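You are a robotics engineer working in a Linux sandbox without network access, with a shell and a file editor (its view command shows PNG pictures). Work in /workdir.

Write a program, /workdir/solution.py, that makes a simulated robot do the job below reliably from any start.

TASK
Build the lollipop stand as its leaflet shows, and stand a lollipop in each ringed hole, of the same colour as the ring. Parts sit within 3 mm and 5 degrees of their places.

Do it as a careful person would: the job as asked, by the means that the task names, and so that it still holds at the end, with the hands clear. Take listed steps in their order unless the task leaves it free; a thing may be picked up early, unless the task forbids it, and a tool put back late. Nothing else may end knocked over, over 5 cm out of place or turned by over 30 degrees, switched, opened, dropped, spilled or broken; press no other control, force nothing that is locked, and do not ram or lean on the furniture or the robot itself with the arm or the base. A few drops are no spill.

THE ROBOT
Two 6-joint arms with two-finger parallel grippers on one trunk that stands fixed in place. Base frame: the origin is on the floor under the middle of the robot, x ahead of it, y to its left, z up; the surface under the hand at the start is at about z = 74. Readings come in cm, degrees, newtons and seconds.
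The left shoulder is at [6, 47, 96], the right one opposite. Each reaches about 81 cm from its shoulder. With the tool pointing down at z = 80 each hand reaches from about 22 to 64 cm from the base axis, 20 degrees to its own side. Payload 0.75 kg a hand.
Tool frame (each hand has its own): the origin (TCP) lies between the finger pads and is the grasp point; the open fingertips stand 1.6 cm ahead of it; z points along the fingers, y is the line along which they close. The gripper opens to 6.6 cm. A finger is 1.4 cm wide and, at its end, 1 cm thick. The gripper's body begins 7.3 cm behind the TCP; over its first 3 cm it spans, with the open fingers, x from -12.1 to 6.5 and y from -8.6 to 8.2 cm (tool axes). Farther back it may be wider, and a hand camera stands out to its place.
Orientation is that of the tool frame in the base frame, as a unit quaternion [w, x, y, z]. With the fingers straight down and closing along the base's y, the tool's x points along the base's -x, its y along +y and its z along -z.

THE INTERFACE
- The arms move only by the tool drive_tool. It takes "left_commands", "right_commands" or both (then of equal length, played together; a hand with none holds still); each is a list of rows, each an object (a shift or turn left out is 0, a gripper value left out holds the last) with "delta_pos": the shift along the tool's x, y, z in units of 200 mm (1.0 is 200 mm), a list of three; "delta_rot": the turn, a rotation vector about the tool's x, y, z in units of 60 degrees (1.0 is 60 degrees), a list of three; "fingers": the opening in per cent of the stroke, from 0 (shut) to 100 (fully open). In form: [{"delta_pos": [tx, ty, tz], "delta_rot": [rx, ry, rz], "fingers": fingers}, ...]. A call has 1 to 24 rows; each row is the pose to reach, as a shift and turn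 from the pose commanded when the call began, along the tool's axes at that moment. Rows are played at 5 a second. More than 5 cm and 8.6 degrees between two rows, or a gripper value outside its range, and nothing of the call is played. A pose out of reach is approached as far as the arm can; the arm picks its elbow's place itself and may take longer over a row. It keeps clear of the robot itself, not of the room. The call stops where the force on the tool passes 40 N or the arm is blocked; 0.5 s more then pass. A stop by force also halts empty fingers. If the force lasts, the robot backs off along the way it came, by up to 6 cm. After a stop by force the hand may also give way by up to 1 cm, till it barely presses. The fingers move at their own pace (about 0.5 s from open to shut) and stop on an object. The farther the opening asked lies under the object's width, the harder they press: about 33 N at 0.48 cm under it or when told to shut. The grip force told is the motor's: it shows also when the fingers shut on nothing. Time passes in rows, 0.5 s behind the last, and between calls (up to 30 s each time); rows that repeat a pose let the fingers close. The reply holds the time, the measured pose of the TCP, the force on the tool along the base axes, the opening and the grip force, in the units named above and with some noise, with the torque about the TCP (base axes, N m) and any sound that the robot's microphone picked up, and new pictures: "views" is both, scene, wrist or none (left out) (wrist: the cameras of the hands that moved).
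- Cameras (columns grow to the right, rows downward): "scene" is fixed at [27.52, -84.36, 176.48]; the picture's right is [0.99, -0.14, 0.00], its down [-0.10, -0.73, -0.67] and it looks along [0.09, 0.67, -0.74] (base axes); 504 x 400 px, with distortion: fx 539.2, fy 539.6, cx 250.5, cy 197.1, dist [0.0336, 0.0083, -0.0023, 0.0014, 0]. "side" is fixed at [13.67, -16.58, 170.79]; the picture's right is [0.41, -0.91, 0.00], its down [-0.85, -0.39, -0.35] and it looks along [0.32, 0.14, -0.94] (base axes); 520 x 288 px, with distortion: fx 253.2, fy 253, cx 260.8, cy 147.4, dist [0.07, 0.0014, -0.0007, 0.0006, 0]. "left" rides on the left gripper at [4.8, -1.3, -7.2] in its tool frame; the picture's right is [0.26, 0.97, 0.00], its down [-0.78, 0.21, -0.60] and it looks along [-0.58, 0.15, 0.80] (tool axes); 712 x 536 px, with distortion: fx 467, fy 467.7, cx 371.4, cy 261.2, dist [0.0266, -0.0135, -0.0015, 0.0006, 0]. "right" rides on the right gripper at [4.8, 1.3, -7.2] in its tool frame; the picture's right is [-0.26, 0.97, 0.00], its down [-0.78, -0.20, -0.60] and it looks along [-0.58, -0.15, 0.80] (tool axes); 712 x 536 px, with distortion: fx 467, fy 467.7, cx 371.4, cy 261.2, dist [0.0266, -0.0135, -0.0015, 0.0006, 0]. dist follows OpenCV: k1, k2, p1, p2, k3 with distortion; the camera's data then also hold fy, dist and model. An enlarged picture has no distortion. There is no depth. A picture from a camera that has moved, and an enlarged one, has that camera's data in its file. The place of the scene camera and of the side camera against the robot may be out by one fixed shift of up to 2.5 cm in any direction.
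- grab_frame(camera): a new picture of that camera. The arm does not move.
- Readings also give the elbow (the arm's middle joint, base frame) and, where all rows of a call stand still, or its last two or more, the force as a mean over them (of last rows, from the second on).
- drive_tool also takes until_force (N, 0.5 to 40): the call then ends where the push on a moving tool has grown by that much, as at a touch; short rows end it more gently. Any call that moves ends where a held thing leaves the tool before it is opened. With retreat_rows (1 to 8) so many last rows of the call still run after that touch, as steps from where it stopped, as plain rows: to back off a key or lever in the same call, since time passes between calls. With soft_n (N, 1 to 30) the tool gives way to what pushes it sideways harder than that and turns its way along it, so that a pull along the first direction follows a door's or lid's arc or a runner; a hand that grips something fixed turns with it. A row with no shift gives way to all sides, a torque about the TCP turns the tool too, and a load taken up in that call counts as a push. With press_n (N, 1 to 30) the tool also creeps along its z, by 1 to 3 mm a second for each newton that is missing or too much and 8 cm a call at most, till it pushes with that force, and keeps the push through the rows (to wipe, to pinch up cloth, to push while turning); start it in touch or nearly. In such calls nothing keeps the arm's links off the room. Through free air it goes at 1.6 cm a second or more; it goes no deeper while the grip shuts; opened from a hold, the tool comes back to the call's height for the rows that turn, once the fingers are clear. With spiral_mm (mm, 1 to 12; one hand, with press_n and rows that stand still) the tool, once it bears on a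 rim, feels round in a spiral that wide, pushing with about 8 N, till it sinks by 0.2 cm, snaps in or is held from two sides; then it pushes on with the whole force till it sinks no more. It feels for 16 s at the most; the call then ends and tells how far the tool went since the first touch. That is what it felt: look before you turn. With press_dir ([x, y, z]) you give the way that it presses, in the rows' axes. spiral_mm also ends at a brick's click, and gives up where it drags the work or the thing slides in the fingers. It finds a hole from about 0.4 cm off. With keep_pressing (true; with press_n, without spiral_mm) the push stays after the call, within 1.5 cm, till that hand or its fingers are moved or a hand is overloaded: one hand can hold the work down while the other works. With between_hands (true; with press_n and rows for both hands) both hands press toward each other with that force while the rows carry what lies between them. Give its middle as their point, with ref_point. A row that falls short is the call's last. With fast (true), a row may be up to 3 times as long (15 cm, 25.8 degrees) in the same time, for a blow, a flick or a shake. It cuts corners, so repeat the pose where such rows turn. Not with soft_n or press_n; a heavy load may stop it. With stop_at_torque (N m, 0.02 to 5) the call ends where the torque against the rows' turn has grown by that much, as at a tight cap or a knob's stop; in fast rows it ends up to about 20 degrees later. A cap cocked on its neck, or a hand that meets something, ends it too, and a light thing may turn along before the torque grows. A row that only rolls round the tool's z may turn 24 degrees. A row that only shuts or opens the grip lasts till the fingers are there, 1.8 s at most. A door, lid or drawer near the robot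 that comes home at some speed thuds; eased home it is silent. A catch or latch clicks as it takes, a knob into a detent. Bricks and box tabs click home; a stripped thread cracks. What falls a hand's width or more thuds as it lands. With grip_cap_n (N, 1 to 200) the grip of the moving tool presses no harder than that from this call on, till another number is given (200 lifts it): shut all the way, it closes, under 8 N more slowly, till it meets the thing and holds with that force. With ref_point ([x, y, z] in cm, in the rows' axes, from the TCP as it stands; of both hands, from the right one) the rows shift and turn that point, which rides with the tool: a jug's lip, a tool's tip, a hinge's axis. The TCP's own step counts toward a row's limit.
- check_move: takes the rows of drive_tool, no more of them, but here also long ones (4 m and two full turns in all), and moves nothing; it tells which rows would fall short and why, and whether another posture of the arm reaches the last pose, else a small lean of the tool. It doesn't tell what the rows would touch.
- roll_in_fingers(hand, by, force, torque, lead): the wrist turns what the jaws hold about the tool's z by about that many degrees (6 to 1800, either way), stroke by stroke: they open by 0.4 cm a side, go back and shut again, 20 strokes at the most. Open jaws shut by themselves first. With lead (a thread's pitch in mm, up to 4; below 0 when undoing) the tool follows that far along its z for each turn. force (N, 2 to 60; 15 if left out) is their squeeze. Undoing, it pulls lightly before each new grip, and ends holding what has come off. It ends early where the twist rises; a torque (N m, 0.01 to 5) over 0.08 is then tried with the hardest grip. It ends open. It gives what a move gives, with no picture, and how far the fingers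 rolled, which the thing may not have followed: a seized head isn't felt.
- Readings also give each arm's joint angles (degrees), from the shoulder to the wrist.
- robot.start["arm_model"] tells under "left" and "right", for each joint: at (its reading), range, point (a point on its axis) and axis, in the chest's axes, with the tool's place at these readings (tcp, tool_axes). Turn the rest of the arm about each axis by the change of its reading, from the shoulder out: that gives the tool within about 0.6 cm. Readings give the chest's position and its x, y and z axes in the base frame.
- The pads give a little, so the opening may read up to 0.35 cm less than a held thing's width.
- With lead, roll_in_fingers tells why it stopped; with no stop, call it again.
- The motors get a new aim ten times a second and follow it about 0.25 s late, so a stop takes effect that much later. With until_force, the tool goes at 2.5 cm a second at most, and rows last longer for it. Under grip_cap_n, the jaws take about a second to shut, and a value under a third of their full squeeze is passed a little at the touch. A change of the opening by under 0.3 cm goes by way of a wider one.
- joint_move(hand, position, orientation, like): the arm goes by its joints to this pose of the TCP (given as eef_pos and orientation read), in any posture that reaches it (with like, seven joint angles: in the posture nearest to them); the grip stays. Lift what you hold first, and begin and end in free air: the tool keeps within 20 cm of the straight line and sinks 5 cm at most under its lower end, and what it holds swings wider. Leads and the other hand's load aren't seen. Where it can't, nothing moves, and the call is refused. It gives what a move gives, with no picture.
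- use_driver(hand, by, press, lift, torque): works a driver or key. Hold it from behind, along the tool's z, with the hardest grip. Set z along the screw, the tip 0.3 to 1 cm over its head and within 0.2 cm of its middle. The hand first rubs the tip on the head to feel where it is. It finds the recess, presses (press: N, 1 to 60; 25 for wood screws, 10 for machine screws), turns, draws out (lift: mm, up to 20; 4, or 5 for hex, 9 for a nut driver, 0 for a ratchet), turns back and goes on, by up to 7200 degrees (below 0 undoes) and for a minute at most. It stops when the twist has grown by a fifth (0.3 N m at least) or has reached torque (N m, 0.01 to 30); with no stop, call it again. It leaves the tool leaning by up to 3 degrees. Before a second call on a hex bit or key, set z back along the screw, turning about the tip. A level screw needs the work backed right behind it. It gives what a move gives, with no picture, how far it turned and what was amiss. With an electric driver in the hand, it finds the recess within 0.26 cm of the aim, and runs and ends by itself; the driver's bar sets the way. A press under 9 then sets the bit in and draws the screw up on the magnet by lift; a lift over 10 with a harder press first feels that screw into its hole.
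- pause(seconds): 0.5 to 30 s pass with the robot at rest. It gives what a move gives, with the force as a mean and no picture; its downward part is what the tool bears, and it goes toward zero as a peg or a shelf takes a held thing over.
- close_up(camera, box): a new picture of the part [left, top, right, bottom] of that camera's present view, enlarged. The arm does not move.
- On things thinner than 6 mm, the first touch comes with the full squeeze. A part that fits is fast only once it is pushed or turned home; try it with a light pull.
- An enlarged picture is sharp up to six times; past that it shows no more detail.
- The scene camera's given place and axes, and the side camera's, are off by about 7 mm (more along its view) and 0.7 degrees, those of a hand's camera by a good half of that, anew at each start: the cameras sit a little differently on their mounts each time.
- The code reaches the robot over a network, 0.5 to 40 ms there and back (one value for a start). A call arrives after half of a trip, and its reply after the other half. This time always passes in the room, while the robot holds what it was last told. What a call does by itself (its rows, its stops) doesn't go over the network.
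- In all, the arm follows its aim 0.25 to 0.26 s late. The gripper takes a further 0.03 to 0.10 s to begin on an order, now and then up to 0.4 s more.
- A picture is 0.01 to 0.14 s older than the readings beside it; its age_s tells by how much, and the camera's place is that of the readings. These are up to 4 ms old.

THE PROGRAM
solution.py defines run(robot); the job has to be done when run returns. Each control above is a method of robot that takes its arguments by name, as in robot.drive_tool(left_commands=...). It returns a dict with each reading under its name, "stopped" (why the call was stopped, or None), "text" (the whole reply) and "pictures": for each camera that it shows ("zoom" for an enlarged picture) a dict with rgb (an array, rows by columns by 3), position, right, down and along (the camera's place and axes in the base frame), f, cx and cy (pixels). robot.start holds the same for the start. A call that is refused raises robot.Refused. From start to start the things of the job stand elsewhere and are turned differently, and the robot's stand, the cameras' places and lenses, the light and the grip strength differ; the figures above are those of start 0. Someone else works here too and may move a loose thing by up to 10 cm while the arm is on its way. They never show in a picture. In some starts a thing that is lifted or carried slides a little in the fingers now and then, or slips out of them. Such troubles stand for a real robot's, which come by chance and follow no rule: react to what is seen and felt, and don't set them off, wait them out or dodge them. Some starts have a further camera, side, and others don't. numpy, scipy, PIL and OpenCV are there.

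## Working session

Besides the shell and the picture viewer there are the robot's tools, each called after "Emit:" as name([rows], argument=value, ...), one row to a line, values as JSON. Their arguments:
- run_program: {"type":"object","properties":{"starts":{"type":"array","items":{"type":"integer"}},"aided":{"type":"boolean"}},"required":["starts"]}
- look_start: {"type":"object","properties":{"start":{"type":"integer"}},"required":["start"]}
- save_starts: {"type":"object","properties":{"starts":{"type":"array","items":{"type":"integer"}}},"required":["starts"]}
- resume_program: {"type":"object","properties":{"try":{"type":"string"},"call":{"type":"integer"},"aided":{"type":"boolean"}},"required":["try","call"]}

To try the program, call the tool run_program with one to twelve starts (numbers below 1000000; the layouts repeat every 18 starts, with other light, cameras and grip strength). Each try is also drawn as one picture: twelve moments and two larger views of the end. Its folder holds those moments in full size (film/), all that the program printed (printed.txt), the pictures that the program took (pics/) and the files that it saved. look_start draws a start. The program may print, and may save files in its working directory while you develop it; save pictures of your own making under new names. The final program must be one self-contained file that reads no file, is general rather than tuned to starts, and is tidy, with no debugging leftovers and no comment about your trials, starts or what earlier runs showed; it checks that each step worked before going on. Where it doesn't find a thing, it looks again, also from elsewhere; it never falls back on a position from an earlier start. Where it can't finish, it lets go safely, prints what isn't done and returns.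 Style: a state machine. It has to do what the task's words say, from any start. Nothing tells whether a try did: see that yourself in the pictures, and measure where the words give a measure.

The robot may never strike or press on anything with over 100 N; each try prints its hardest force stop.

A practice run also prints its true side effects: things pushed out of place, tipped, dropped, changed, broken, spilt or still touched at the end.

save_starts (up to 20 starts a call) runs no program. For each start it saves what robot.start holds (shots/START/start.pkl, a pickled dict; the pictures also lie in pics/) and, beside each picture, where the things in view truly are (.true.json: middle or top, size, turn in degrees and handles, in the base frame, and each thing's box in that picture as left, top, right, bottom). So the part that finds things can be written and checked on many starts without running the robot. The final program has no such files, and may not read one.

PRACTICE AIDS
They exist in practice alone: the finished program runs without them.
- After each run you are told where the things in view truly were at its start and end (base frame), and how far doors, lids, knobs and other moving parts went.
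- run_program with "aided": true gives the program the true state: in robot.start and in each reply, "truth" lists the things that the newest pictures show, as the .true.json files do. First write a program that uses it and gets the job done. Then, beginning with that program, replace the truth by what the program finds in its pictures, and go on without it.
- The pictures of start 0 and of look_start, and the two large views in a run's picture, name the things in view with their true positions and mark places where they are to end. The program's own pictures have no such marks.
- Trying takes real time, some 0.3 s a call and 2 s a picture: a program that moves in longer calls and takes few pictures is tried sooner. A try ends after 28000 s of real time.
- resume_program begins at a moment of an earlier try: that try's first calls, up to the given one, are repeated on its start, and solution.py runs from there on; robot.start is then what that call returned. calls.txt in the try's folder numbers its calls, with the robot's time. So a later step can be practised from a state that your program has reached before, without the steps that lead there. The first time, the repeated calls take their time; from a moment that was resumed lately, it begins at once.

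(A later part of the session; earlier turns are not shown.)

```bash
cd /workdir && cat src/g_finding.py; sed -n 236,275p runs/058_start143/log.txt; sed -n 352,400p runs/058_start143/log.txt
```

```text
# ---------------------------------------------------------------- finding things

LEAFLET_WIDTH, LEAFLET_LEAN = 42.0, 25.0
HOLDERS, SLOT_IN_HOLDER = ((24.0, 11.2, 2.0), (15.0, 14.0, 2.0)), 4.5


def patches(view, colour):
    """The convex outline, in pixels, of each patch of a colour."""
    contours = cv2.findContours(view.mask(colour), cv2.RETR_EXTERNAL, cv2.CHAIN_APPROX_SIMPLE)[0]
    return [2.0 * cv2.convexHull(c)[:, 0] for c in contours if cv2.contourArea(c) >= 12]


def find_board(board, view, level):
    """Finds a board by its rings, given the rough height of its top. The camera's pose may be well out."""
    spots = {}
    for colour in board.rings:
        circles = [cv2.minEnclosingCircle(view.on_level(outline, level)[:, :2].astype(np.float32))
                   for outline in patches(view, colour)]
        spots[colour] = [complex(*centre) for centre, radius in circles if 0.7 < radius / RING_RADIUS < 1.4]
    rings = {colour: complex(*xy) for colour, xy in board.rings.items()}
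    guesses = {}
    for a, b in itertools.combinations(rings, 2):
        for p, q in itertools.product(spots[a], spots[b]):
            turn = (q - p) / (rings[b] - rings[a])
            if 0.8 < abs(turn) < 1.25:
                origin = p - turn * rings[a]
                hits = tuple((c, s) for c in rings for s in spots[c] if abs(origin + turn * rings[c] - s) < 1)
                guesses[hits] = pose(rz(np.angle(turn, deg=True)), (origin.real, origin.imag, level))
    for hits in sorted(guesses, key=len, reverse=True)[:3]:
        points = [(*board.rings[colour], 0) for colour, _ in hits]
        pixels = view.project([(spot.real, spot.imag, level) for _, spot in hits])

        def misses(x):
            return np.r_[(view.project(apply(guesses[hits] @ from_twist(x), points)) - pixels).ravel(), x / 2]
        guess = guesses[hits] @ from_twist(least_squares(misses, np.zeros(6)).x)
        fit = fit_outline(board.outline, [view], guess, doubt(5, 2), (20, 12, 6, 3, 2), 1.2)
        if board.is_seen(fit):
            return fit
    return None


def showing(views, point, most=8):
    """The nearest views that have a point in plain view."""
    return sorted((view for view in views if view.shows(point[None])[0]),
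                  key=lambda view: norm(view.at[:3, 3] - point))[:most]


class TableMap:
    """Views laid over a grid of half-centimetre cells that covers the table around the base."""

    def __init__(self, base, views, xs=(-20, 28), ys=(-52, 56)):
        self.views, self.tints = views, {}
        self.frame = base @ shift(xs[0], ys[0], TABLE - base[2, 3])
        x, y = np.meshgrid(np.arange(0, xs[1] - xs[0], 0.5), np.arange(0, ys[1] - ys[0], 0.5))
        self.points = apply(self.frame, np.stack([x, y, 0 * x], -1))
        picture, self.unseen = self.picture(1.5)
        self.level, self.coloured = picture.mean(-1) / np.median(picture.mean(-1)), hue_saturation(picture)[1] > 0.28
        self.holders, self.leaflet = self.find_holders(), self.find_leaflet()

    def place(self, cell, angle, height=0.0):
        return self.frame @ pose(rz(angle), (cell[0] / 2, cell[1] / 2, height))

    def covers(self, points, margin=0.0):
        xy = apply(inv(self.frame), points)[..., :2]
        return np.all((xy > margin) & (xy < np.array(self.points.shape[1::-1]) / 2 - margin), -1)

    def share_of(self, colour, heights):
        """For each cell, how far the views agree that the colour fills these heights above it."""
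        total, count = 0, 0
        for height in heights:
            if height not in self.tints:
                colours, seen = map(np.array, zip(*(view.colours_at(self.points + height * UP) for view in self.views)))
                self.tints[height] = hue_saturation(colours[seen]), seen
            tints, seen = self.tints[height]
            alike = np.zeros(seen.shape, np.float32)
            alike[seen] = likeness(*tints, colour)
            total, count = total + alike.sum(0), count + seen.sum(0)
        return np.float32(total / (count + 0.5 * len(heights)))

    def picture(self, height):
        """The median colour of each cell, and the cells that no view shows."""
        layers = []
        for view in self.views:
            colours, seen = view.colours_at(self.points + height * UP)
            seen &= angle_between(view.at[:3, 3] - self.points, UP) < 52
            layers.append(np.where(seen[..., None], colours, np.nan))
        layers = np.sort(layers, 0)
        picture = np.take_along_axis(layers, np.sum(np.isfinite(layers), 0)[None] // 2, 0)[0]
        return np.where(np.isnan(picture), np.nanmedian(picture, (0, 1)), picture), np.isnan(picture[..., 0])

    def matches(self, shares, length, width, rounding, count):
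        """The best places (cell, angle) of an oblong with rounded corners whose shares exceed those around it."""
        half = math.ceil(math.hypot(length, width)) + 6
        offsets = np.stack(np.meshgrid(*[np.arange(-half, half + 1) / 2] * 2), -1)
        angles = np.arange(0, 180, min(40 / length, 5) if length > 2 * rounding else 180)
        responses = []
        for angle in angles:
            beyond = np.abs(offsets @ rz(angle)[:2, :2]) - np.array([length, width]) / 2 + rounding
            outside = norm(np.maximum(beyond, 0)) - rounding
            inner, outer = outside <= 0, (outside > 0.7 * rounding) & (outside < 0.7 * rounding + 1.5)
            responses.append(cv2.filter2D(shares, -1, inner / inner.sum() - outer / outer.sum(),
                                          borderType=cv2.BORDER_CONSTANT))
        best, turns, found = np.max(responses, 0), np.argmax(responses, 0), []
        for _ in range(count):
            _, value, _, cell = cv2.minMaxLoc(best)
            if value > 0.15:
                found.append((cell, angles[turns[cell[::-1]]]))
            cv2.circle(best, cell, 6, 0, -1)
        return found

    def strokes(self, colour, heights, length, width, count):
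        return self.matches(self.share_of(colour, heights), length, width, width / 2, count)

    def find_holders(self):
        darkness, holders = np.clip((0.8 - self.level) / 0.25, 0, 1 - 0.7 * self.coloured), []
        for size in HOLDERS:
            for cell, angle in self.matches(darkness, *size[:2], 0, 1):
                holders.append(Solid(self.place(cell, angle, size[2] / 2), np.array(size) / 2 + [0.1, 0.1, 0]))
                darkness[holders[-1].distance(self.points) < 1] = 0
        return holders

    def align_holder(self, sign):
        """The standing sign hides the back of its holder, but tells where that is all the better."""
        frame = self.holders[1].frame
        x, y, _ = apply(inv(sign), frame[:3, 3])
        if math.hypot(abs(x) - SLOT_IN_HOLDER, y) < 3.5:
            x, y, _ = apply(sign, (math.copysign(SLOT_IN_HOLDER, x), 0, 0))
            self.holders[1].frame = pose(rz(heading(sign[:3, 1])), (x, y, frame[2, 3]))

    def is_over_holder(self, point):
        return any(holder.distance(np.r_[point[:2], TABLE + 1][None])[0] <= 0 for holder in self.holders)

    def clutter(self, known):
        """Solids for what else is on the table, and a flat one for all that is not bare table."""
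        apart, off_holders = (clearance(self.points[..., None, :], 0, solids) > 3 for solids in (known, self.holders))
        bulky = Relief(self.frame, smoothed(smoothed((self.unseen | self.coloured) & apart, 1, 4), 9, 6), 4.5)
        sweets = smoothed((self.level < 0.4) & apart & off_holders, 6, 6)
        trays = [block(self.place((x, y), 0), (-2.5, depth / 2 + 2.5), (-1.5, width / 2 + 1.5), (0, 5.3))
                 for x, y, depth, width, _ in cv2.connectedComponentsWithStats(np.uint8(sweets))[2][1:] if x > 0]
        marked = Relief(self.frame, (self.unseen | smoothed((self.level < 0.7) | self.coloured, 5, 1)) & apart, 0)
        return [*self.holders, *trays, bulky, self.leaflet], marked

    def find_leaflet(self):
        """The leaning leaflet, found by the foot and sides of its creamy paper; else a wall across the back."""
        picture, _ = self.picture(0.2)
        warmth = np.float32((picture[..., 0] - picture[..., 2]) / picture.mean(-1))
        sideways, backward = (np.clip((np.roll(warmth, -2, k) - np.roll(warmth, 2, k)) / 0.04, -1, 1) for k in (0, 1))
        cells, first = round(LEAFLET_WIDTH), round(0.6 * warmth.shape[1])
        side = np.roll(cv2.blur(sideways, (12, 3)), -8, 1)
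        scores = cv2.blur(backward, (3, 2 * cells)) + 0.15 * (np.roll(side, cells, 0) - np.roll(side, -cells, 0))
        _, best, _, (column, row) = cv2.minMaxLoc(scores[:, first:-14])
        if best < 0.5:
            return block(self.place((first + 8, 0), 0), (0, 60), (-50, 150), (0, 27))
        foot, half = self.place((first + column - 1, row), 0), LEAFLET_WIDTH / 2 + 0.5
        return block(foot @ pose(ry(LEAFLET_LEAN)), (0, 30), (-half, half), (0, 31))


def disc(diameter):
    return cv2.getStructuringElement(cv2.MORPH_ELLIPSE, (round(2 * diameter) | 1,) * 2)


def smoothed(mask, hole, speck):
    """A table mask without the holes and the specks of up to these widths."""
    closed = cv2.morphologyEx(np.uint8(mask), cv2.MORPH_CLOSE, disc(hole))
    return cv2.morphologyEx(closed, cv2.MORPH_OPEN, disc(speck)) > 0


def has_holder_risen(before, after, centre):
    """Whether a holder covers more of the table around a point in the later view."""
    x, y = np.meshgrid(*[np.arange(-15, 15, 0.5)] * 2)
    points = np.stack([centre[0] + x, centre[1] + y, np.full(x.shape, TABLE + HOLDERS[0][2])], -1)
    (old, was_seen), (new, is_seen) = before.colours_at(points), after.colours_at(points)
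    return smoothed(was_seen & is_seen & (new.max(-1) < 0.7 * old.min(-1)), 0, 1).sum() > 60


def find_fallen(part, table, middles, centre):
    """Fits to a flat part that may lie aslant, with its centre near each of some level poses."""
    tilts = pose(rx([0, 15, -15, 0, 0]) @ ry([0, 0, 0, 15, -15]))
    for middle in middles:
        views, guess = showing(table.views, middle[:3, 3], 5), middle @ inv(centre)
        for start in middle @ tilts @ inv(centre) if views else ():
            yield fit_outline(part.outline, views, guess, doubt(15, 2, centre), (30, 24, 16, 12, 8, 5, 3), start=start)


def find_shelf(shelf, table):
    """Finds the shelf by its rings or, if it lies face down, as a light oblong with two holes."""
    depth, length, height = shelf.size
    fits = list(filter(None, (find_board(shelf, view, TABLE + height) for view in table.views)))
    if not fits:
        lightness = np.clip((table.level - 0.9) / 0.4, 0, 1) * ~table.coloured
        places = table.matches(lightness, length, depth, 0, 5)
        middles = [table.place(cell, angle - 90, height) for cell, angle in places]
        fits = filter(shelf.is_seen, find_fallen(shelf, table, middles, pose(ry(180), -height * UP)))
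    return max(fits, key=Fit.matched, default=NOT_FOUND)


def find_sign(sign, table):
    """Finds the sign standing in its holder or, failing that, lying down."""
    def standing():
        for cell, angle in table.strokes('print', (3.5, 5, 6.5, 11.8), 2 * sign.half_width, 1.2, 14):
            guess = table.place(cell, angle - 90, 2.3)
            views = showing(table.views, apply(guess, (0, 0, 7)), 8)
            if views:
                yield fit_outline(sign.outline, views, guess, doubt((0.5, 2, 5), (0.7, 1, 0.3)), (20, 12, 8, 5, 3))

    def lying():
        for height in (0.3, 2.5):
            shares = np.float32(smoothed(table.share_of('print', (height,)) > 0.25, 6, 4))
            middles = [table.place(cell, angle + turn, height) for turn in (0, 90, 180, 270)
                       for cell, angle in table.matches(shares, 2 * sign.half_width, sign.height + 1, 0, 2)]
            yield from find_fallen(sign, table, middles, pose(ry(-90), sign.height / 2 * UP))

    def sure(fits, least_share):
        return [fit for fit in fits if sign.is_seen(fit) and fit.share('top', 'side', 'foot') > least_share]

    upright = sure(standing(), 0.6)
    in_holder = [fit for fit in upright if table.is_over_holder(fit.pose[:3, 3])]
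    return max(in_holder or sure(lying(), 0.7) or sure(upright, 0.8), key=Fit.matched, default=NOT_FOUND)


def find_post(post, table, is_free):
    """Finds a post that stands in a hole or lies on the table."""
    guesses = [table.place(cell, 0, 2.2 + post.half) for cell, _ in table.strokes('wood', (4, 6, 8), 2, 2, 6)]
    guesses += [table.place(cell, angle, height) @ pose(ry(90))
                for height in (1, 3.3) for cell, angle in table.strokes('wood', (height,), 8, 2, 3)]
    fits = []
    for guess in guesses:
        views = showing(table.views, guess[:3, 3], 6)
        if views and is_free(guess[:3, 3]):
            turn = (1, 1, 0.01) if guess[2, 2] > 0.9 else (8, 3, 0.01)
            fits.append(fit_outline(post.outline, views, guess, doubt(turn, 0.7), (16, 10, 6, 4, 3)))
    fits = [fit for fit in fits if post.is_seen(fit) and is_free(fit.pose[:3, 3])]
    return max(fits, key=Fit.share, default=NOT_FOUND)


def resting_stick(lollipop, views, head):
    """The likeliest direction of the stick of a lollipop at rest, and the evidence for it."""
    lowest = math.degrees(math.asin(min((head[2] - TABLE - lollipop.stick_radius) / lollipop.length, 1)))
    azimuth, dip = grid(np.arange(0, 360, 2.5), np.arange(lowest, -7, -3))
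    directions = (rz(azimuth) @ ry(dip))[..., 0]
    neck, stick = lollipop.stick_evidence(views, head, directions, 0.42)
    evidence = stick * (0.3 + neck) + 0.2 * (dip == lowest) + 0.3 * (dip == 90)
    return directions[np.argmax(evidence)], evidence.max()


def find_lollipop(lollipop, table, is_free):
    """Finds a lollipop at rest by its round head, at any height where one may lie or stand, and by its stick."""
    tried, best = [], (0, NOT_FOUND)
    for height in (1.35, 3.6, 8.1, 12.7, 17.4):
        for cell, _ in table.strokes(lollipop.colour, (height,), 2.4, 2.4, 8 if height < 10 else 3):
            guess = table.place(cell, 0, height)
            views = showing(table.views, guess[:3, 3], 6)
            if not views or not is_free(guess[:3, 3]):
                continue
            fit = fit_outline(lollipop.head_outline, views, guess, doubt(0.01, (0.7, 0.7, 1)), (16, 10, 6, 4, 3))
            head = fit.pose[:3, 3].copy()
            rise = head[2] - TABLE - lollipop.resting[2, 3]
            is_seen = lollipop.is_seen(fit, 0.3 if rise > 5 and table.is_over_holder(head) else 0.45)
            if not is_seen or not is_free(head) or rise < -1 or any(norm(head - p) < 0.7 for p in tried):
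                continue
            tried.append(fit.pose[:3, 3])
            head[2] -= rise * (rise < 0.6)
            direction, evidence = resting_stick(lollipop, views, head)
            score = fit.share() * evidence * min(len(views), 3) ** 0.5 * (0.6 if height > 10 else 1)
            dev_print('      ?', lollipop.colour, head, direction, '%.2f %.2f' % (fit.share(), evidence), len(views))
            if evidence > 0.4 and score > best[0]:
                guess = pose(rz(heading(direction)) @ ry(-angle_between(direction, -UP)), head)
                spreads = ((3, 0.5, 0.01), (0.05, 0.3, 0.3)) if rise < 0.6 else ((2, 2, 0.01), 0.3)
                best = score, fit_outline(lollipop.outline, views, guess, doubt(*spreads), (4, 3, 2))
    return best[1]


def calibrate(arms, sightings, base):
    """Fits the arms' errors and the base's pose to its poses in the cameras; returns it and each view's misfit."""
    count = len(ERROR_SPREAD)
    groups = []
    for arm in arms:
        own = [(view, fit) for view, fit in sightings if view.arm == arm.name]
        spreads = [np.linalg.inv(fit.information) + np.diag([0.15] * 3 + [0.03] * 3) ** 2 for _, fit in own]
        groups.append((np.array([view.joints for view, _ in own]).reshape(-1, 6),
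                       np.array([fit.pose for _, fit in own]).reshape(-1, 4, 4),
                       np.array([np.linalg.inv(np.linalg.cholesky(s)) for s in spreads]).reshape(-1, 6, 6)))

    def placed(x):
        return base @ pose(rz(x[-1]), x[-4:-1])

    def misfits(x):
        rows = []
        for i, (arm, (q, seen, weights)) in enumerate(zip(arms, groups)):
            arm.calibrate(x[i * count:(i + 1) * count] * ERROR_SPREAD)
            if len(q):
                twists = to_twist(inv(arm.chain.tool(q) @ arm.camera @ seen) @ placed(x))
                rows.append((weights @ twists[..., None])[..., 0])
        return np.vstack(rows)

    def residuals(x):
        misses = misfits(x).ravel()
        return np.r_[misses / (1 + (misses / 3) ** 2) ** 0.25, x[:-4], (placed(x)[2, 3] - TABLE - Base.size[2]) / 0.3]

    x = least_squares(residuals, np.r_[np.concatenate([arm.errors / ERROR_SPREAD for arm in arms]), [0] * 4]).x
    return placed(x), np.sqrt(np.mean(misfits(x) ** 2, 1))
     entry off [-0.02  0.02  1.14] turn [-0.3 -0.3 -0. ] F [0.1, -0.8, 1.0] dq [ 0.34  0.91 -0.01 -0.28  0.17  0.47] gap 2.6
     half off [-0.03  0.06  0.66] turn [-0.  -0.1  0. ] F [-1.0, 1.0, 0.7] dq [ 0.34  0.71  0.06 -0.12  0.18  0.25] gap 2.6
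     push 0 off [-0.02  0.2   0.14] turn [ 0.4 -0.   0.2] F [-1.4, 0.8, 1.0] dq [ 0.31  0.71  0.11  0.28  0.08 -0.4 ] gap 2.6
     fit83 purple lollipop turn [ 0.  0. -0.] move [0. 0. 0.] 
[232 548s] release 
[235 553s] check 
     fit84 shelf turn [ 0. -0.  0.] move [0.02 0.02 0.03] blue 8/8 purple 33/33 rim 20/22
     fit85 purple lollipop turn [2.6 2.9 0. ] move [-0.3   0.37 -0.15] head 36/48 stick 23/30
     home? purple lollipop [-0.04  0.05 -0.13] 3.9109406584933746
[235 553s] choose 
[235 553s] approach ('orange lollipop', 'left', 7.1, array([35.06, -7.13]), 'h0')
     fit86 orange lollipop turn [0. 0. 0.] move [0. 0. 0.] head 0/48
     fit87 orange lollipop turn [0. 0. 0.] move [0. 0. 0.] head 0/48
     fit88 orange lollipop turn [0. 0. 0.] move [0. 0. 0.] head 0/48
Setback: the orange lollipop is not where it was.
[240 569s] recover 
[242 572s] survey 
     home? purple lollipop [-0.1   0.1   0.01] 5.836075279754385
     home? blue lollipop [-0.1   0.02 -0.11] 4.661298270686913
     home? pink lollipop [-0.07  0.    0.03] 6.323415407476788
     home? sign [-0.17  0.07  0.03 -0.14  0.07 -0.01] 3.2890028761159695
[259 611s] find_parts 
    orange [44.9 11.9 91.2]; green [ 32.9 -32.   75.3]; yellow [31.4 25.9 75.3]; red [44.6 27.5 75.4]; brown [38.1  9.2 81.7]
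[259 611s] choose 
[259 611s] approach ('orange lollipop', 'right', 0.7, 'seat', 'h0')
     fit89 orange lollipop turn [0. 0. 0.] move [0. 0. 0.] head 0/48
     fit90 orange lollipop turn [-0. -0. -0.] move [-0.04  0.03  0.  ] head 2/48
     fit91 orange lollipop turn [0. 0. 0.] move [0. 0. 0.] head 0/48
Setback: the orange lollipop is not where it was.
[264 628s] recover 
[266 631s] survey 
     home? purple lollipop [-0.07  0.1  -0.2 ] 4.874207783516804
     home? blue lollipop [-0.04  0.03 -0.25] 4.2642459250604166
     home? pink lollipop [ 0.02 -0.02 -0.2 ] 5.496594595990101
     home? sign [-0.07  0.09 -0.13 -0.09  0.09 -0.14] 2.707763524555528
[283 666s] find_parts 
    orange [56.3  9.8 75.3]; green [ 32.9 -32.   75.3]; yellow [31.3 25.8 75.3]; red [44.6 27.5 75.4]; brown [37.8  8.7 81. ]
[283 666s] choose 
[283 666s] approach ('green lollipop', 'right', 0.6, 'seat', 'h0')
     fit92 green lollipop turn [0. 0. 0.] move [-0.    0.04  0.02] head 38/48 stick 38/38 tip 0/6
     fit116 base turn [-0.   0.   0.1] move [0.01 0.01 0.02] orange 20/20 red 32/32 rim 30/37 yellow 10/10
     fit117 red lollipop turn [ 0.9  0.9 -0. ] move [-0.09  0.13 -0.49] head 37/48 stick 16/26
     home? red lollipop [-0.01  0.02 -0.49] 1.2318308956181867
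[347 816s] choose 
[347 816s] approach ('orange lollipop', 'left', 6.5, array([58.47, 11.96]), 'nudge[-0.   3.5  0. ]')
     fit118 orange lollipop turn [ 0.3  0.  -0.1] move [ 0.11 -0.08 -0.02] head 26/40 stick 39/40 tip 1/6
     fit119 orange lollipop turn [0.3 0.4 0. ] move [ 0.09 -0.05 -0.1 ] head 32/42 stick 39/40 tip 4/6
[350 828s] nudge 
     miss [-0.03 -0.12  0.11] F [-3.8, 2.3, 0.4]
     swept [-0.24  3.32 -0.38] F [-4.3, 2.8, 2.9]
[353 834s] choose 
[353 834s] approach ('orange lollipop', 'left', 8.0, array([30.01,  2.81]), 'h0')
     fit120 orange lollipop turn [0. 0. 0.] move [0. 0. 0.] head 0/48
     fit121 orange lollipop turn [ 0. -0.  0.] move [0. 0. 0.] head 0/48
     fit122 orange lollipop turn [-0. -0.  0.] move [ 0. -0.  0.] head 0/48
Setback: the orange lollipop is not where it was.
[356 839s] recover 
[358 842s] survey 
     home? red lollipop [-0.07  0.02 -0.2 ] 2.0375743948547034
     home? yellow lollipop [ 0.01 -0.02 -0.24] 1.348308701717253
     home? green lollipop [-0.03  0.04 -0.27] 0.9094057750851553
     home? purple lollipop [-0.1   0.08 -0.01] 5.803254692964156
     home? blue lollipop [-0.07  0.01 -0.2 ] 3.3208865586549803
     home? pink lollipop [-0.06 -0.04  0.03] 6.350468886377115
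     home? sign [-0.16  0.08 -0.02 -0.14  0.08 -0.05] 2.9297344018506926
[377 887s] find_parts 
    orange [40.  41.5 82. ]; brown [38.1  9.2 81.8]
[377 887s] choose 
[377 887s] approach ('orange lollipop', 'left', 8.0, array([ 32.53, -17.16]), 'h0')
     fit123 orange lollipop turn [-0.   0.  -0.1] move [-0.15 -0.4  -0.02] head 10/48
     fit124 orange lollipop turn [ 0.   0.  -0.1] move [-0.02 -0.1   0.02] head 17/48
     fit125 orange lollipop turn [ 0. -0.  0.] move [0.57 0.67 0.02] head 14/48
Setback: the orange lollipop is not where it was.
[380 901s] recover 
[382 904s] survey 
     home? red lollipop [-0.05  0.03 -0.29] 1.5159023758366217
     home? yellow lollipop [ 0.05 -0.04 -0.33] 0.917371641748373
     home? green lollipop [-0.02  0.03 -0.35] 0.9721106171597264
     home? purple lollipop [-0.08  0.08 -0.07] 5.714390490712552
     home? blue lollipop [-0.08  0.05 -0.31] 2.4199254752524304
     home? pink lollipop [-0.05 -0.01 -0.15] 5.280995598585469
     home? sign [-0.1   0.09 -0.07 -0.1   0.09 -0.11] 3.0667053451342654
[401 949s] find_parts 
    orange [58.1  8.7 75.4]; brown [38.1  9.2 81.9]
[401 949s] choose 
[401 949s] approach ('orange lollipop', 'left', 9.6, array([32.55, -7.13]), 'h0')
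     fit126 orange lollipop turn [0.8 0.  0. ] move [ 0.08 -0.07 -0.04] head 37/48 stick 38/38 tip 6/6
     fit127 orange lollipop turn [-0.3  0.4 -0. ] move [0.02 0.01 0.01] head 38/48 stick 30/33 tip 0/1
[404 960s] grasp 
```

```bash
cd /workdir && cat dev/build.sh; dev/build.sh final; awk 'length>120' solution.py; grep -n "dev_\|DEV" solution.py; wc solution.py; python3 -m pyflakes solution.py 2>&1 | head; head -40 solution.py
```

```text
#!/bin/sh
# usage: build.sh [final | extra files]
cd /workdir
if [ "$1" = final ]; then cat src/*.py | grep -v '^ *dev_\(print\|note\)(' > solution.py; else cat src/*.py dev/hook.py "$@" > solution.py; fi
python3 -m py_compile solution.py
  2488  15127 124158 solution.py
python3.13: No module named pyflakes
"""Builds the lollipop stand and stands a lollipop in each ringed hole.

The hand cameras first view the stand's base from many postures, which calibrates the arms, and then map the
table. Posts, shelf, sign and lollipops go in one by one in the leaflet's order. Each is looked at before it is
taken, measured in the hand, lined up with its seat by sight and checked once it is let go.

Lengths are in cm, angles in degrees, and a pose is a 4 x 4 matrix.
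"""
import contextlib
import copy
import itertools
import math
from dataclasses import dataclass, field

import cv2
import numpy as np
from scipy.optimize import least_squares
from scipy.spatial.distance import cdist
from scipy.spatial.transform import Rotation


# ---------------------------------------------------------------- geometry

UP = np.array([0.0, 0.0, 1.0])


def norm(v):
    return np.linalg.norm(v, axis=-1)


def unit(v):
    v = np.asarray(v, float)
    return v / np.maximum(norm(v), 1e-12)[..., None]


def rot(vector):
    """Rotation matrix of a rotation vector."""
    return cv2.Rodrigues(np.radians(np.asarray(vector, float)))[0]
```

Emit:
run_program(starts=[200,201,202,203,204,205,206,207,208,209], aided=false)

```text
start 200: the program ran to its end; ended at 778 s after 319 calls; force stops 0; side effects: none; picture: runs/059_start200/film.png
truly, at the start (base frame, cm): stand post middle [48.7, -29.6, 79.5], turned -94.0 degrees; stand post middle [48.1, -36.5, 79.5], turned -94.0 degrees; stand shelf middle [34.3, -15.3, 74.9], turned 89.0 degrees; lollipop sign middle [57.6, -33.8, 80.7], turned -94.0 degrees; purple lollipop middle [28.7, 18.9, 74.7], turned 70.0 degrees; blue lollipop middle [46.6, 23.1, 74.9], turned -115.0 degrees; pink lollipop middle [60.7, 13.5, 74.9], turned 175.0 degrees; red lollipop middle [65.6, 23.5, 74.9], turned 12.0 degrees; yellow lollipop middle [33.5, 24.5, 74.9], turned 87.0 degrees; green lollipop middle [59.5, -2.8, 74.9], turned -148.0 degrees; orange lollipop middle [30.8, 5.9, 74.9], turned 178.0 degrees; brown lollipop middle [43.4, 9.7, 78.8], turned -129.0 degrees; lollipop holder middle [46.8, 13.0, 75.0], turned -90.0 degrees; folded orange t-shirt middle [47.0, 39.5, 77.1],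 turned -89.0 degrees; stand base middle [46.8, -8.5, 75.3], turned -90.0 degrees; folded orange t-shirt middle [47.3, 39.9, 75.0], turned -91.0 degrees
truly, at the end (base frame, cm): stand post middle [50.3, -17.1, 80.1], turned -145.0 degrees; stand post middle [50.3, 0.1, 80.1], turned -5.0 degrees; stand shelf middle [50.3, -8.5, 84.5], turned -90.0 degrees; lollipop sign middle [51.6, -8.5, 90.1], turned -90.0 degrees; purple lollipop middle [49.2, -3.4, 88.4], turned 98.0 degrees; blue lollipop middle [49.8, -8.8, 88.4], turned 74.0 degrees; pink lollipop middle [49.8, -13.3, 88.4], turned 147.0 degrees; red lollipop middle [43.3, -0.9, 79.2], turned 93.0 degrees; yellow lollipop middle [43.2, -6.1, 79.2], turned 62.0 degrees; green lollipop middle [43.3, -11.0, 79.2], turned 75.0 degrees; orange lollipop middle [43.2, -16.1, 79.2], turned 51.0 degrees; purple toffee middle [37.0, -53.0, 75.2], turned 172.0 degrees; green toffee middle [38.5, -47.5, 75.2], turned -89.0 degrees; green toffee middle [37.1, -58.1, 75.2], turned 77.0 degrees; folded orange t-shirt middle [47.0, 39.5, 77.1], turned -89.0 degrees; green toffee middle [44.5, -53.7, 75.2], turned -96.0 degrees
The stand is built and filled.

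start 201: the program ran to its end; ended at 834 s after 343 calls; force stops 0; side effects: none; picture: runs/059_start201/film.png
truly, at the start (base frame, cm): stand post middle [44.5, -22.7, 79.5], turned -105.0 degrees; stand post middle [42.7, -29.5, 79.5], turned -105.0 degrees; stand shelf middle [29.3, -3.5, 74.9], turned -90.0 degrees; lollipop sign middle [52.5, -28.5, 80.7], turned -105.0 degrees; purple lollipop middle [51.9, 8.7, 74.9], turned -78.0 degrees; blue lollipop middle [28.5, 11.7, 74.9], turned 60.0 degrees; pink lollipop middle [47.4, 25.9, 74.9], turned 111.0 degrees; red lollipop middle [38.4, 21.3, 78.8], turned -176.0 degrees; yellow lollipop middle [37.9, 26.6, 74.9], turned -95.0 degrees; green lollipop middle [54.3, 0.6, 74.9], turned -53.0 degrees; orange lollipop middle [30.3, -22.4, 74.9], turned 117.0 degrees; brown lollipop middle [38.4, 14.7, 78.8], turned -129.0 degrees; lollipop holder middle [41.8, 18.0, 75.0], turned -90.0 degrees; stand base middle [41.8, -3.5, 75.3], turned -90.0 degrees; parts holder middle [47.9, -27.3, 75.0], turned -105.0 degrees; folded orange t-shirt middle [42.0, 44.5, 77.1], turned -89.0 degrees
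truly, at the end (base frame, cm): stand post middle [45.3, -12.1, 80.1], turned 176.0 degrees; stand post middle [45.3, 5.1, 80.1], turned 26.0 degrees; stand shelf middle [45.3, -3.5, 84.5], turned -90.0 degrees; lollipop sign middle [46.9, -3.5, 90.1], turned -90.0 degrees; purple lollipop middle [44.2, 1.5, 88.4], turned -159.0 degrees; blue lollipop middle [44.2, -3.6, 88.4], turned 86.0 degrees; pink lollipop middle [44.3, -8.3, 88.4], turned 77.0 degrees; red lollipop middle [38.1, 4.2, 79.2], turned -166.0 degrees; yellow lollipop middle [38.4, -1.0, 79.2], turned 53.0 degrees; green lollipop middle [37.9, -5.9, 79.2], turned 48.0 degrees; orange lollipop middle [38.2, -10.9, 79.2], turned 48.0 degrees; folded orange t-shirt middle [42.0, 44.5, 77.1], turned -89.0 degrees; green toffee middle [39.5, -48.7, 75.2], turned -96.0 degrees; purple toffee middle [32.0, -48.0, 75.2], turned 172.0 degrees; purple toffee middle [39.9, -53.9, 75.2], turned 134.0 degrees; green toffee middle [32.1, -53.1, 75.2], turned 77.0 degrees
The stand is built and filled.

start 202: the program ran to its end; ended at 886 s after 364 calls; force stops 0; side effects: none; picture: runs/059_start202/film.png
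truly, at the start (base frame, cm): stand post middle [36.5, -21.8, 79.5], turned -114.0 degrees; stand post middle [33.6, -28.2, 79.5], turned -114.0 degrees; stand shelf middle [28.8, -5.0, 74.9], turned -99.0 degrees; lollipop sign middle [43.5, -28.8, 80.7], turned -114.0 degrees; purple lollipop middle [56.8, 26.5, 74.9], turned 39.0 degrees; blue lollipop middle [34.9, 27.2, 74.9], turned -75.0 degrees; pink lollipop middle [44.2, 10.7, 76.0], turned 150.0 degrees; red lollipop middle [48.9, 27.3, 74.9], turned -122.0 degrees; yellow lollipop middle [32.0, 21.4, 78.8], turned -99.0 degrees; green lollipop middle [53.4, -12.6, 74.9], turned 30.0 degrees; orange lollipop middle [54.5, 8.9, 74.9], turned -40.0 degrees; brown lollipop middle [38.4, 14.7, 78.8], turned -129.0 degrees; stand base middle [41.8, -3.5, 75.3], turned -90.0 degrees; lollipop holder middle [41.8, 18.0, 75.0], turned -90.0 degrees; parts holder middle [39.2, -26.8, 75.0], turned -114.0 degrees; folded orange t-shirt middle [42.0, 44.5, 77.1], turned -89.0 degrees
truly, at the end (base frame, cm): stand post middle [45.3, 5.1, 80.1], turned -35.0 degrees; stand post middle [45.3, -12.1, 80.1], turned 88.0 degrees; stand shelf middle [45.3, -3.5, 84.5], turned -90.0 degrees; lollipop sign middle [46.7, -3.4, 90.1], turned -90.0 degrees; purple lollipop middle [44.1, 1.5, 88.4], turned 104.0 degrees; blue lollipop middle [44.4, -3.3, 88.4], turned 75.0 degrees; pink lollipop middle [44.2, -8.3, 88.4], turned 106.0 degrees; red lollipop middle [38.0, 3.9, 79.2], turned 63.0 degrees; yellow lollipop middle [38.1, -0.9, 79.2], turned -75.0 degrees; green lollipop middle [38.3, -6.0, 79.2], turned 57.0 degrees; orange lollipop middle [38.2, -11.0, 79.2], turned 51.0 degrees; green toffee middle [39.5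, -48.7, 75.2], turned -96.0 degrees; folded orange t-shirt middle [42.0, 44.5, 77.1], turned -89.0 degrees; purple toffee middle [39.9, -53.9, 75.2], turned 134.0 degrees; green toffee middle [32.1, -53.1, 75.2], turned 77.0 degrees; purple toffee middle [32.0, -48.0, 75.2], turned 172.0 degrees
Setback: the tip of the pink lollipop is not to be seen.
Setback: the yellow lollipop is not where it was.
The stand is built and filled.

start 203: the program ran to its end; ended at 860 s after 350 calls; force stops 0; side effects: none; picture: runs/059_start203/film.png
truly, at the start (base frame, cm): stand post middle [38.3, -19.1, 79.5], turned -95.0 degrees; stand post middle [37.6, -26.1, 79.5], turned -95.0 degrees; stand shelf middle [35.0, 1.1, 74.9], turned -99.0 degrees; lollipop sign middle [47.1, -23.5, 80.7], turned -95.0 degrees; purple lollipop middle [50.8, 16.2, 74.9], turned 81.0 degrees; blue lollipop middle [30.7, 31.0, 74.9], turned -133.0 degrees; pink lollipop middle [53.9, 30.9, 74.9], turned -106.0 degrees; red lollipop middle [63.8, 30.6, 74.9], turned 79.0 degrees; yellow lollipop middle [59.7, 8.2, 74.9], turned -172.0 degrees; green lollipop middle [57.4, -0.8, 74.9], turned -146.0 degrees; orange lollipop middle [42.8, 32.1, 74.9], turned -126.0 degrees; brown lollipop middle [43.4, 19.7, 78.8], turned -129.0 degrees; stand base middle [46.8, 1.5, 75.3], turned -90.0 degrees; lollipop holder middle [46.8, 23.0, 75.0], turned -90.0 degrees; parts holder middle [42.4, -23.1, 75.0], turned -95.0 degrees; folded orange t-shirt middle [47.0, 49.5, 77.1], turned -89.0 degrees
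truly, at the end (base frame, cm): stand post middle [50.3, 10.1, 80.1], turned 17.0 degrees; stand post middle [50.3, -7.1, 80.1], turned 119.0 degrees; stand shelf middle [50.3, 1.5, 84.5], turned -90.0 degrees; lollipop sign middle [51.6, 1.5, 90.1], turned -90.0 degrees; purple lollipop middle [49.1, 6.6, 88.4], turned 128.0 degrees; blue lollipop middle [49.2, 1.8, 88.4], turned 89.0 degrees; pink lollipop middle [49.7, -3.8, 88.4], turned 80.0 degrees; red lollipop middle [43.1, 9.0, 79.2], turned 71.0 degrees; yellow lollipop middle [43.3, 3.9, 79.2], turned 71.0 degrees; green lollipop middle [43.2, -0.9, 79.2], turned 72.0 degrees; orange lollipop middle [43.2, -6.2, 79.2], turned 59.0 degrees; folded orange t-shirt middle [47.0, 49.5, 77.1], turned -89.0 degrees; green toffee middle [46.8, -53.8, 75.2], turned 93.0 degrees; green toffee middle [45.6, -57.4, 75.2], turned -87.0 degrees; low sweet bin middle [45.8, -51.0, 76.5], turned -90.0 degrees; green toffee middle [44.5, -43.7, 75.2], turned -96.0 degrees
Setback: the purple lollipop is not where it was.
The stand is built and filled.

start 204: the program ran to its end; ended at 894 s after 363 calls; force stops 0; side effects: none; picture: runs/059_start204/film.png
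truly, at the start (base frame, cm): stand post middle [37.6, -21.7, 79.5], turned -68.0 degrees; stand post middle [40.1, -28.2, 79.5], turned -68.0 degrees; stand shelf middle [36.1, 2.7, 74.9], turned -94.0 degrees; lollipop sign middle [47.4, -21.6, 80.7], turned -68.0 degrees; purple lollipop middle [55.0, 32.8, 74.9], turned 165.0 degrees; blue lollipop middle [36.2, 34.6, 74.9], turned -96.0 degrees; pink lollipop middle [60.1, 14.7, 75.3], turned -57.0 degrees; red lollipop middle [57.9, 0.8, 74.9], turned 97.0 degrees; yellow lollipop middle [46.3, 33.2, 74.9], turned 58.0 degrees; green lollipop middle [65.7, 31.7, 74.9], turned -125.0 degrees; orange lollipop middle [30.6, 28.1, 74.9], turned -32.0 degrees; brown lollipop middle [43.4, 19.7, 78.8], turned -129.0 degrees; stand base middle [46.8, 1.5, 75.3], turned -90.0 degrees; lollipop holder middle [46.8, 23.0, 75.0], turned -90.0 degrees; parts holder middle [43.0, -23.3, 75.0], turned -68.0 degrees; folded orange t-shirt middle [47.0, 49.5, 77.1], turned -89.0 degrees
truly, at the end (base frame, cm): stand post middle [50.3, 10.1, 80.1], turned 17.0 degrees; stand post middle [50.3, -7.1, 80.1], turned -115.0 degrees; stand shelf middle [50.3, 1.5, 84.5], turned -90.0 degrees; lollipop sign middle [51.5, 1.6, 90.1], turned -90.0 degrees; purple lollipop middle [49.3, 6.2, 88.4], turned 141.0 degrees; blue lollipop middle [49.2, 1.2, 88.4], turned 92.0 degrees; pink lollipop middle [49.7, -3.7, 88.4], turned 78.0 degrees; red lollipop middle [42.9, 9.0, 79.2], turned 27.0 degrees; yellow lollipop middle [43.1, 3.9, 79.2], turned 72.0 degrees; green lollipop middle [43.2, -1.0, 79.2], turned 61.0 degrees; orange lollipop middle [43.0, -5.8, 79.2], turned 127.0 degrees; folded orange t-shirt middle [47.0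, 49.5, 77.1], turned -89.0 degrees; green toffee middle [37.1, -48.1, 75.2], turned 77.0 degrees; green toffee middle [38.5, -53.1, 75.2], turned -106.0 degrees; purple toffee middle [36.5, -57.7, 75.2], turned 168.0 degrees; purple toffee middle [37.0, -43.0, 75.2], turned 172.0 degrees
The stand is built and filled.

start 205: the program ran to its end; ended at 755 s after 307 calls; force stops 0; side effects: none; picture: runs/059_start205/film.png
truly, at the start (base frame, cm): stand post middle [48.4, -19.7, 79.5], turned -95.0 degrees; stand post middle [47.8, -26.7, 79.5], turned -95.0 degrees; stand shelf middle [33.9, -14.3, 74.9], turned 107.0 degrees; lollipop sign middle [57.3, -24.0, 80.7], turned -95.0 degrees; purple lollipop middle [67.4, 34.2, 74.9], turned 94.0 degrees; blue lollipop middle [32.8, 33.9, 74.9], turned -38.0 degrees; pink lollipop middle [33.8, 9.8, 74.9], turned -63.0 degrees; red lollipop middle [32.6, 22.4, 74.9], turned -152.0 degrees; yellow lollipop middle [43.3, 34.2, 74.9], turned 94.0 degrees; green lollipop middle [59.5, -8.5, 74.9], turned -142.0 degrees; orange lollipop middle [60.8, 32.5, 74.9], turned -70.0 degrees; stand base middle [46.8, 1.5, 75.3], turned -90.0 degrees; brown lollipop middle [43.4, 19.7, 78.8], turned -129.0 degrees; parts holder middle [52.6, -23.6, 75.0], turned -95.0 degrees; lollipop holder middle [46.8, 23.0, 75.0], turned -90.0 degrees; green toffee middle [38.5, -37.5, 75.2], turned -89.0 degrees
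truly, at the end (base frame, cm): stand post middle [50.3, 10.1, 80.1], turned -25.0 degrees; stand post middle [50.3, -7.1, 80.1], turned -25.0 degrees; stand shelf middle [50.3, 1.5, 84.5], turned -90.0 degrees; lollipop sign middle [51.9, 1.6, 90.1], turned -90.0 degrees; purple lollipop middle [49.5, 6.5, 88.4], turned -163.0 degrees; blue lollipop middle [49.3, 1.8, 88.4], turned 88.0 degrees; pink lollipop middle [49.8, -3.3, 88.4], turned 83.0 degrees; red lollipop middle [43.3, 8.9, 79.2], turned 70.0 degrees; yellow lollipop middle [43.2, 4.2, 79.2], turned 92.0 degrees; green lollipop middle [43.2, -1.1, 79.2], turned 76.0 degrees; orange lollipop middle [43.1, -6.0, 79.2], turned 79.0 degrees; folded orange t-shirt middle [47.0, 49.5, 77.1], turned -89.0 degrees; purple toffee middle [37.0, -43.0, 75.2], turned 172.0 degrees; purple toffee middle [44.9, -48.9, 75.2], turned 134.0 degrees; green toffee middle [44.5, -43.7, 75.2], turned -96.0 degrees; low sweet bin middle [45.8, -51.0, 76.5], turned -90.0 degrees
The stand is built and filled.

start 206: the program ran to its end; ended at 817 s after 339 calls; force stops 0; side effects: none; picture: runs/059_start206/film.png
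truly, at the start (base frame, cm): stand post middle [36.4, -28.6, 79.5], turned -89.0 degrees; stand post middle [36.6, -35.6, 79.5], turned -89.0 degrees; stand shelf middle [33.6, -5.4, 74.9], turned -93.0 degrees; lollipop sign middle [45.7, -31.9, 80.7], turned -89.0 degrees; purple lollipop middle [55.1, -27.9, 74.9], turned -127.0 degrees; blue lollipop middle [62.8, 19.3, 74.9], turned 166.0 degrees; pink lollipop middle [58.3, 1.0, 74.9], turned -14.0 degrees; red lollipop middle [33.0, 16.2, 74.9], turned -28.0 degrees; yellow lollipop middle [32.7, 24.1, 74.9], turned 141.0 degrees; green lollipop middle [39.2, 23.8, 74.9], turned 121.0 degrees; orange lollipop middle [56.0, 26.2, 74.9], turned -5.0 degrees; brown lollipop middle [43.4, 9.7, 78.8], turned -129.0 degrees; lollipop holder middle [46.8, 13.0, 75.0], turned -90.0 degrees; stand base middle [46.8, -8.5, 75.3], turned -90.0 degrees; parts holder middle [41.0, -32.0, 75.0], turned -89.0 degrees; folded orange t-shirt middle [47.0, 39.5, 77.1], turned -89.0 degrees
truly, at the end (base frame, cm): stand post middle [50.3, 0.1, 80.1], turned -11.0 degrees; stand post middle [50.3, -17.1, 80.1], turned 168.0 degrees; stand shelf middle [50.3, -8.5, 84.5], turned -90.0 degrees; lollipop sign middle [51.5, -8.4, 90.1], turned -90.0 degrees; purple lollipop middle [49.3, -3.6, 88.4], turned -88.0 degrees; blue lollipop middle [49.2, -8.8, 88.4], turned 92.0 degrees; pink lollipop middle [49.7, -13.8, 88.4], turned 89.0 degrees; red lollipop middle [43.2, -1.0, 79.2], turned 63.0 degrees; yellow lollipop middle [43.3, -6.2, 79.2], turned 62.0 degrees; green lollipop middle [43.3, -11.1, 79.2], turned 57.0 degrees; orange lollipop middle [43.3, -16.2, 79.2], turned 68.0 degrees; purple toffee middle [37.0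, -53.0, 75.2], turned 172.0 degrees; green toffee middle [38.5, -47.5, 75.2], turned -89.0 degrees; green toffee middle [37.1, -58.1, 75.2], turned 77.0 degrees; green toffee middle [44.5, -53.7, 75.2], turned -96.0 degrees; purple toffee middle [46.4, -49.0, 75.2], turned -11.0 degrees
Setback: the right arm stopped (stopped in row 11 (right hand): the held thing left the tool; the commanded pose is now the measured one).
The stand is built and filled.

start 207: the program ran to its end; ended at 875 s after 361 calls; force stops 0; side effects: none; picture: runs/059_start207/film.png
truly, at the start (base frame, cm): stand post middle [30.0, -20.0, 79.5], turned -99.0 degrees; stand post middle [28.9, -26.9, 79.5], turned -99.0 degrees; stand shelf middle [30.4, -3.3, 74.9], turned -93.0 degrees; lollipop sign middle [38.6, -24.9, 80.7], turned -99.0 degrees; purple lollipop middle [55.2, 16.6, 74.9], turned 169.0 degrees; blue lollipop middle [30.9, 15.8, 74.9], turned 88.0 degrees; pink lollipop middle [53.6, 6.5, 74.9], turned -20.0 degrees; red lollipop middle [53.2, -3.2, 74.9], turned -130.0 degrees; yellow lollipop middle [59.4, 33.1, 74.9], turned 67.0 degrees; green lollipop middle [51.2, 10.2, 74.9], turned 154.0 degrees; orange lollipop middle [39.5, 36.4, 74.9], turned -91.0 degrees; stand base middle [41.8, 1.5, 75.3], turned -90.0 degrees; brown lollipop middle [38.4, 19.7, 78.8], turned -129.0 degrees; parts holder middle [33.9, -24.1, 75.0], turned -99.0 degrees; lollipop holder middle [41.8, 23.0, 75.0], turned -90.0 degrees; green toffee middle [33.5, -37.5, 75.2], turned -89.0 degrees
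truly, at the end (base frame, cm): stand post middle [45.3, 10.1, 80.1], turned 41.0 degrees; stand post middle [45.3, -7.1, 80.1], turned 157.0 degrees; stand shelf middle [45.3, 1.5, 84.5], turned -90.0 degrees; lollipop sign middle [46.9, 1.5, 90.1], turned -90.0 degrees; purple lollipop middle [44.1, 6.6, 88.4], turned 104.0 degrees; blue lollipop middle [44.2, 1.8, 88.4], turned 105.0 degrees; pink lollipop middle [44.6, -3.2, 88.4], turned 75.0 degrees; red lollipop middle [38.3, 9.1, 79.2], turned 63.0 degrees; yellow lollipop middle [38.2, 3.9, 79.2], turned 60.0 degrees; green lollipop middle [38.3, -0.9, 79.2], turned 49.0 degrees; orange lollipop middle [38.2, -6.0, 79.2], turned -90.0 degrees; folded orange t-shirt middle [42.0, 49.5, 77.1], turned -89.0 degrees; folded orange t-shirt middle [42.3, 49.9, 75.0], turned -91.0 degrees; green toffee middle [33.5, -53.1, 75.2], turned -106.0 degrees; purple toffee middle [39.9, -48.9, 75.2], turned 134.0 degrees; green toffee middle [41.8, -53.8, 75.2], turned 93.0 degrees
The stand is built and filled.

start 208: the program ran to its end; ended at 735 s after 306 calls; force stops 0; side effects: none; picture: runs/059_start208/film.png
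truly, at the start (base frame, cm): stand post middle [51.8, -26.4, 79.5], turned -83.0 degrees; stand post middle [52.7, -33.4, 79.5], turned -83.0 degrees; stand shelf middle [38.6, -15.1, 74.9], turned 87.0 degrees; lollipop sign middle [61.4, -28.7, 80.7], turned -83.0 degrees; purple lollipop middle [65.0, 23.6, 74.9], turned -130.0 degrees; blue lollipop middle [36.9, 23.6, 74.9], turned -27.0 degrees; pink lollipop middle [42.5, 9.5, 74.9], turned -72.0 degrees; red lollipop middle [50.3, 29.2, 74.9], turned 158.0 degrees; yellow lollipop middle [63.0, -14.5, 74.9], turned -120.0 degrees; green lollipop middle [41.6, 4.8, 74.9], turned -13.0 degrees; orange lollipop middle [62.1, 29.9, 74.9], turned -96.0 degrees; brown lollipop middle [48.4, 14.7, 78.8], turned -129.0 degrees; green toffee middle [42.3, -69.0, 75.2], turned 99.0 degrees; purple toffee middle [41.5, -62.7, 75.2], turned 168.0 degrees; green toffee middle [43.5, -58.1, 75.2], turned -106.0 degrees; purple toffee middle [50.3, -67.7, 75.2], turned -83.0 degrees
truly, at the end (base frame, cm): stand post middle [55.3, 5.1, 80.1], turned -14.0 degrees; stand post middle [55.3, -12.1, 80.1], turned 10.0 degrees; stand shelf middle [55.3, -3.4, 84.5], turned -90.0 degrees; lollipop sign middle [56.8, -3.5, 90.1], turned -90.0 degrees; purple lollipop middle [54.2, 1.5, 88.4], turned 89.0 degrees; blue lollipop middle [54.6, -3.7, 88.4], turned 75.0 degrees; pink lollipop middle [54.7, -8.5, 88.4], turned 52.0 degrees; red lollipop middle [48.0, 4.0, 79.2], turned 32.0 degrees; yellow lollipop middle [48.2, -0.9, 79.2], turned 85.0 degrees; green lollipop middle [48.2, -5.9, 79.2], turned 92.0 degrees; orange lollipop middle [48.0, -10.9, 79.2], turned 58.0 degrees; green toffee middle [42.1, -53.1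, 75.2], turned 77.0 degrees; purple toffee middle [42.0, -48.0, 75.2], turned 172.0 degrees; green toffee middle [43.5, -58.1, 75.2], turned -106.0 degrees; folded orange t-shirt middle [52.0, 44.5, 77.1], turned -89.0 degrees; green toffee middle [43.5, -42.5, 75.2], turned -89.0 degrees
The stand is built and filled.

start 209: the program ran to its end; ended at 2132 s after 858 calls; force stops 0; side effects: none; picture: runs/059_start209/film.png
truly, at the start (base frame, cm): stand post middle [47.8, -25.3, 79.5], turned -92.0 degrees; stand post middle [47.6, -32.3, 79.5], turned -92.0 degrees; stand shelf middle [35.4, -14.2, 74.9], turned -92.0 degrees; lollipop sign middle [57.0, -29.0, 80.7], turned -92.0 degrees; purple lollipop middle [45.2, 28.1, 74.9], turned -78.0 degrees; blue lollipop middle [68.9, 21.0, 74.9], turned 73.0 degrees; pink lollipop middle [33.2, 9.0, 74.9], turned -178.0 degrees; red lollipop middle [58.2, -12.2, 74.9], turned -47.0 degrees; yellow lollipop middle [36.5, 21.3, 74.9], turned 72.0 degrees; green lollipop middle [31.7, 23.5, 74.9], turned -110.0 degrees; orange lollipop middle [58.0, -5.2, 74.9], turned 103.0 degrees; brown lollipop middle [43.4, 9.7, 78.8], turned -129.0 degrees; lollipop holder middle [46.8, 13.0, 75.0], turned -90.0 degrees; stand base middle [46.8, -8.5, 75.3], turned -90.0 degrees; parts holder middle [52.2, -28.9, 75.0], turned -92.0 degrees; folded orange t-shirt middle [47.0, 39.5, 77.1], turned -89.0 degrees
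truly, at the end (base frame, cm): stand post middle [50.3, -17.1, 80.1], turned -92.0 degrees; stand post middle [50.3, 0.1, 80.1], turned -132.0 degrees; stand shelf middle [50.3, -8.5, 84.5], turned -90.0 degrees; lollipop sign middle [52.1, -8.4, 90.1], turned -90.0 degrees; purple lollipop middle [49.2, -3.3, 88.4], turned -61.0 degrees; blue lollipop middle [49.6, -8.8, 88.4], turned 94.0 degrees; pink lollipop middle [49.4, -13.8, 88.4], turned 72.0 degrees; red lollipop middle [43.2, -1.0, 79.2], turned 92.0 degrees; yellow lollipop middle [43.2, -6.0, 79.2], turned 62.0 degrees; green lollipop middle [43.2, -11.1, 79.2], turned 43.0 degrees; orange lollipop middle [36.6, -44.8, 78.1], turned -101.0 degrees; purple toffee middle [37.0, -53.0, 75.2], turned 172.0 degrees; green toffee middle [38.5, -47.5, 75.2], turned -89.0 degrees; green toffee middle [37.1, -58.1, 75.2], turned 77.0 degrees; green toffee middle [44.5, -53.7, 75.2], turned -96.0 degrees; purple toffee middle [46.4, -49.0, 75.2], turned -11.0 degrees
Setback: the right arm stopped (stopped in row 21 (right hand): the held thing left the tool; the commanded pose is now the measured one).
Setback: the tip of the purple lollipop is not to be seen.
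Setback: the orange lollipop is not where it was.
Setback: the orange lollipop is not where it was.
Setback: no part that is next in turn can be reached.
Setback: the orange lollipop is not where it was.
Setback: the orange lollipop is not where it was.
Setback: the orange lollipop is not where it was.
Setback: the orange lollipop is not where it was.
Setback: the orange lollipop is not where it was.
Setback: the orange lollipop is not where it was.
Setback: no part that is next in turn can be reached.
Setback: no part that is next in turn can be reached.
Setback: no part that is next in turn can be reached.
Setback: no part that is next in turn can be reached.
Setback: no part that is next in turn can be reached.
Setback: no part that is next in turn can be reached.
Setback: no part that is next in turn can be reached.
Not in place: orange lollipop.
```

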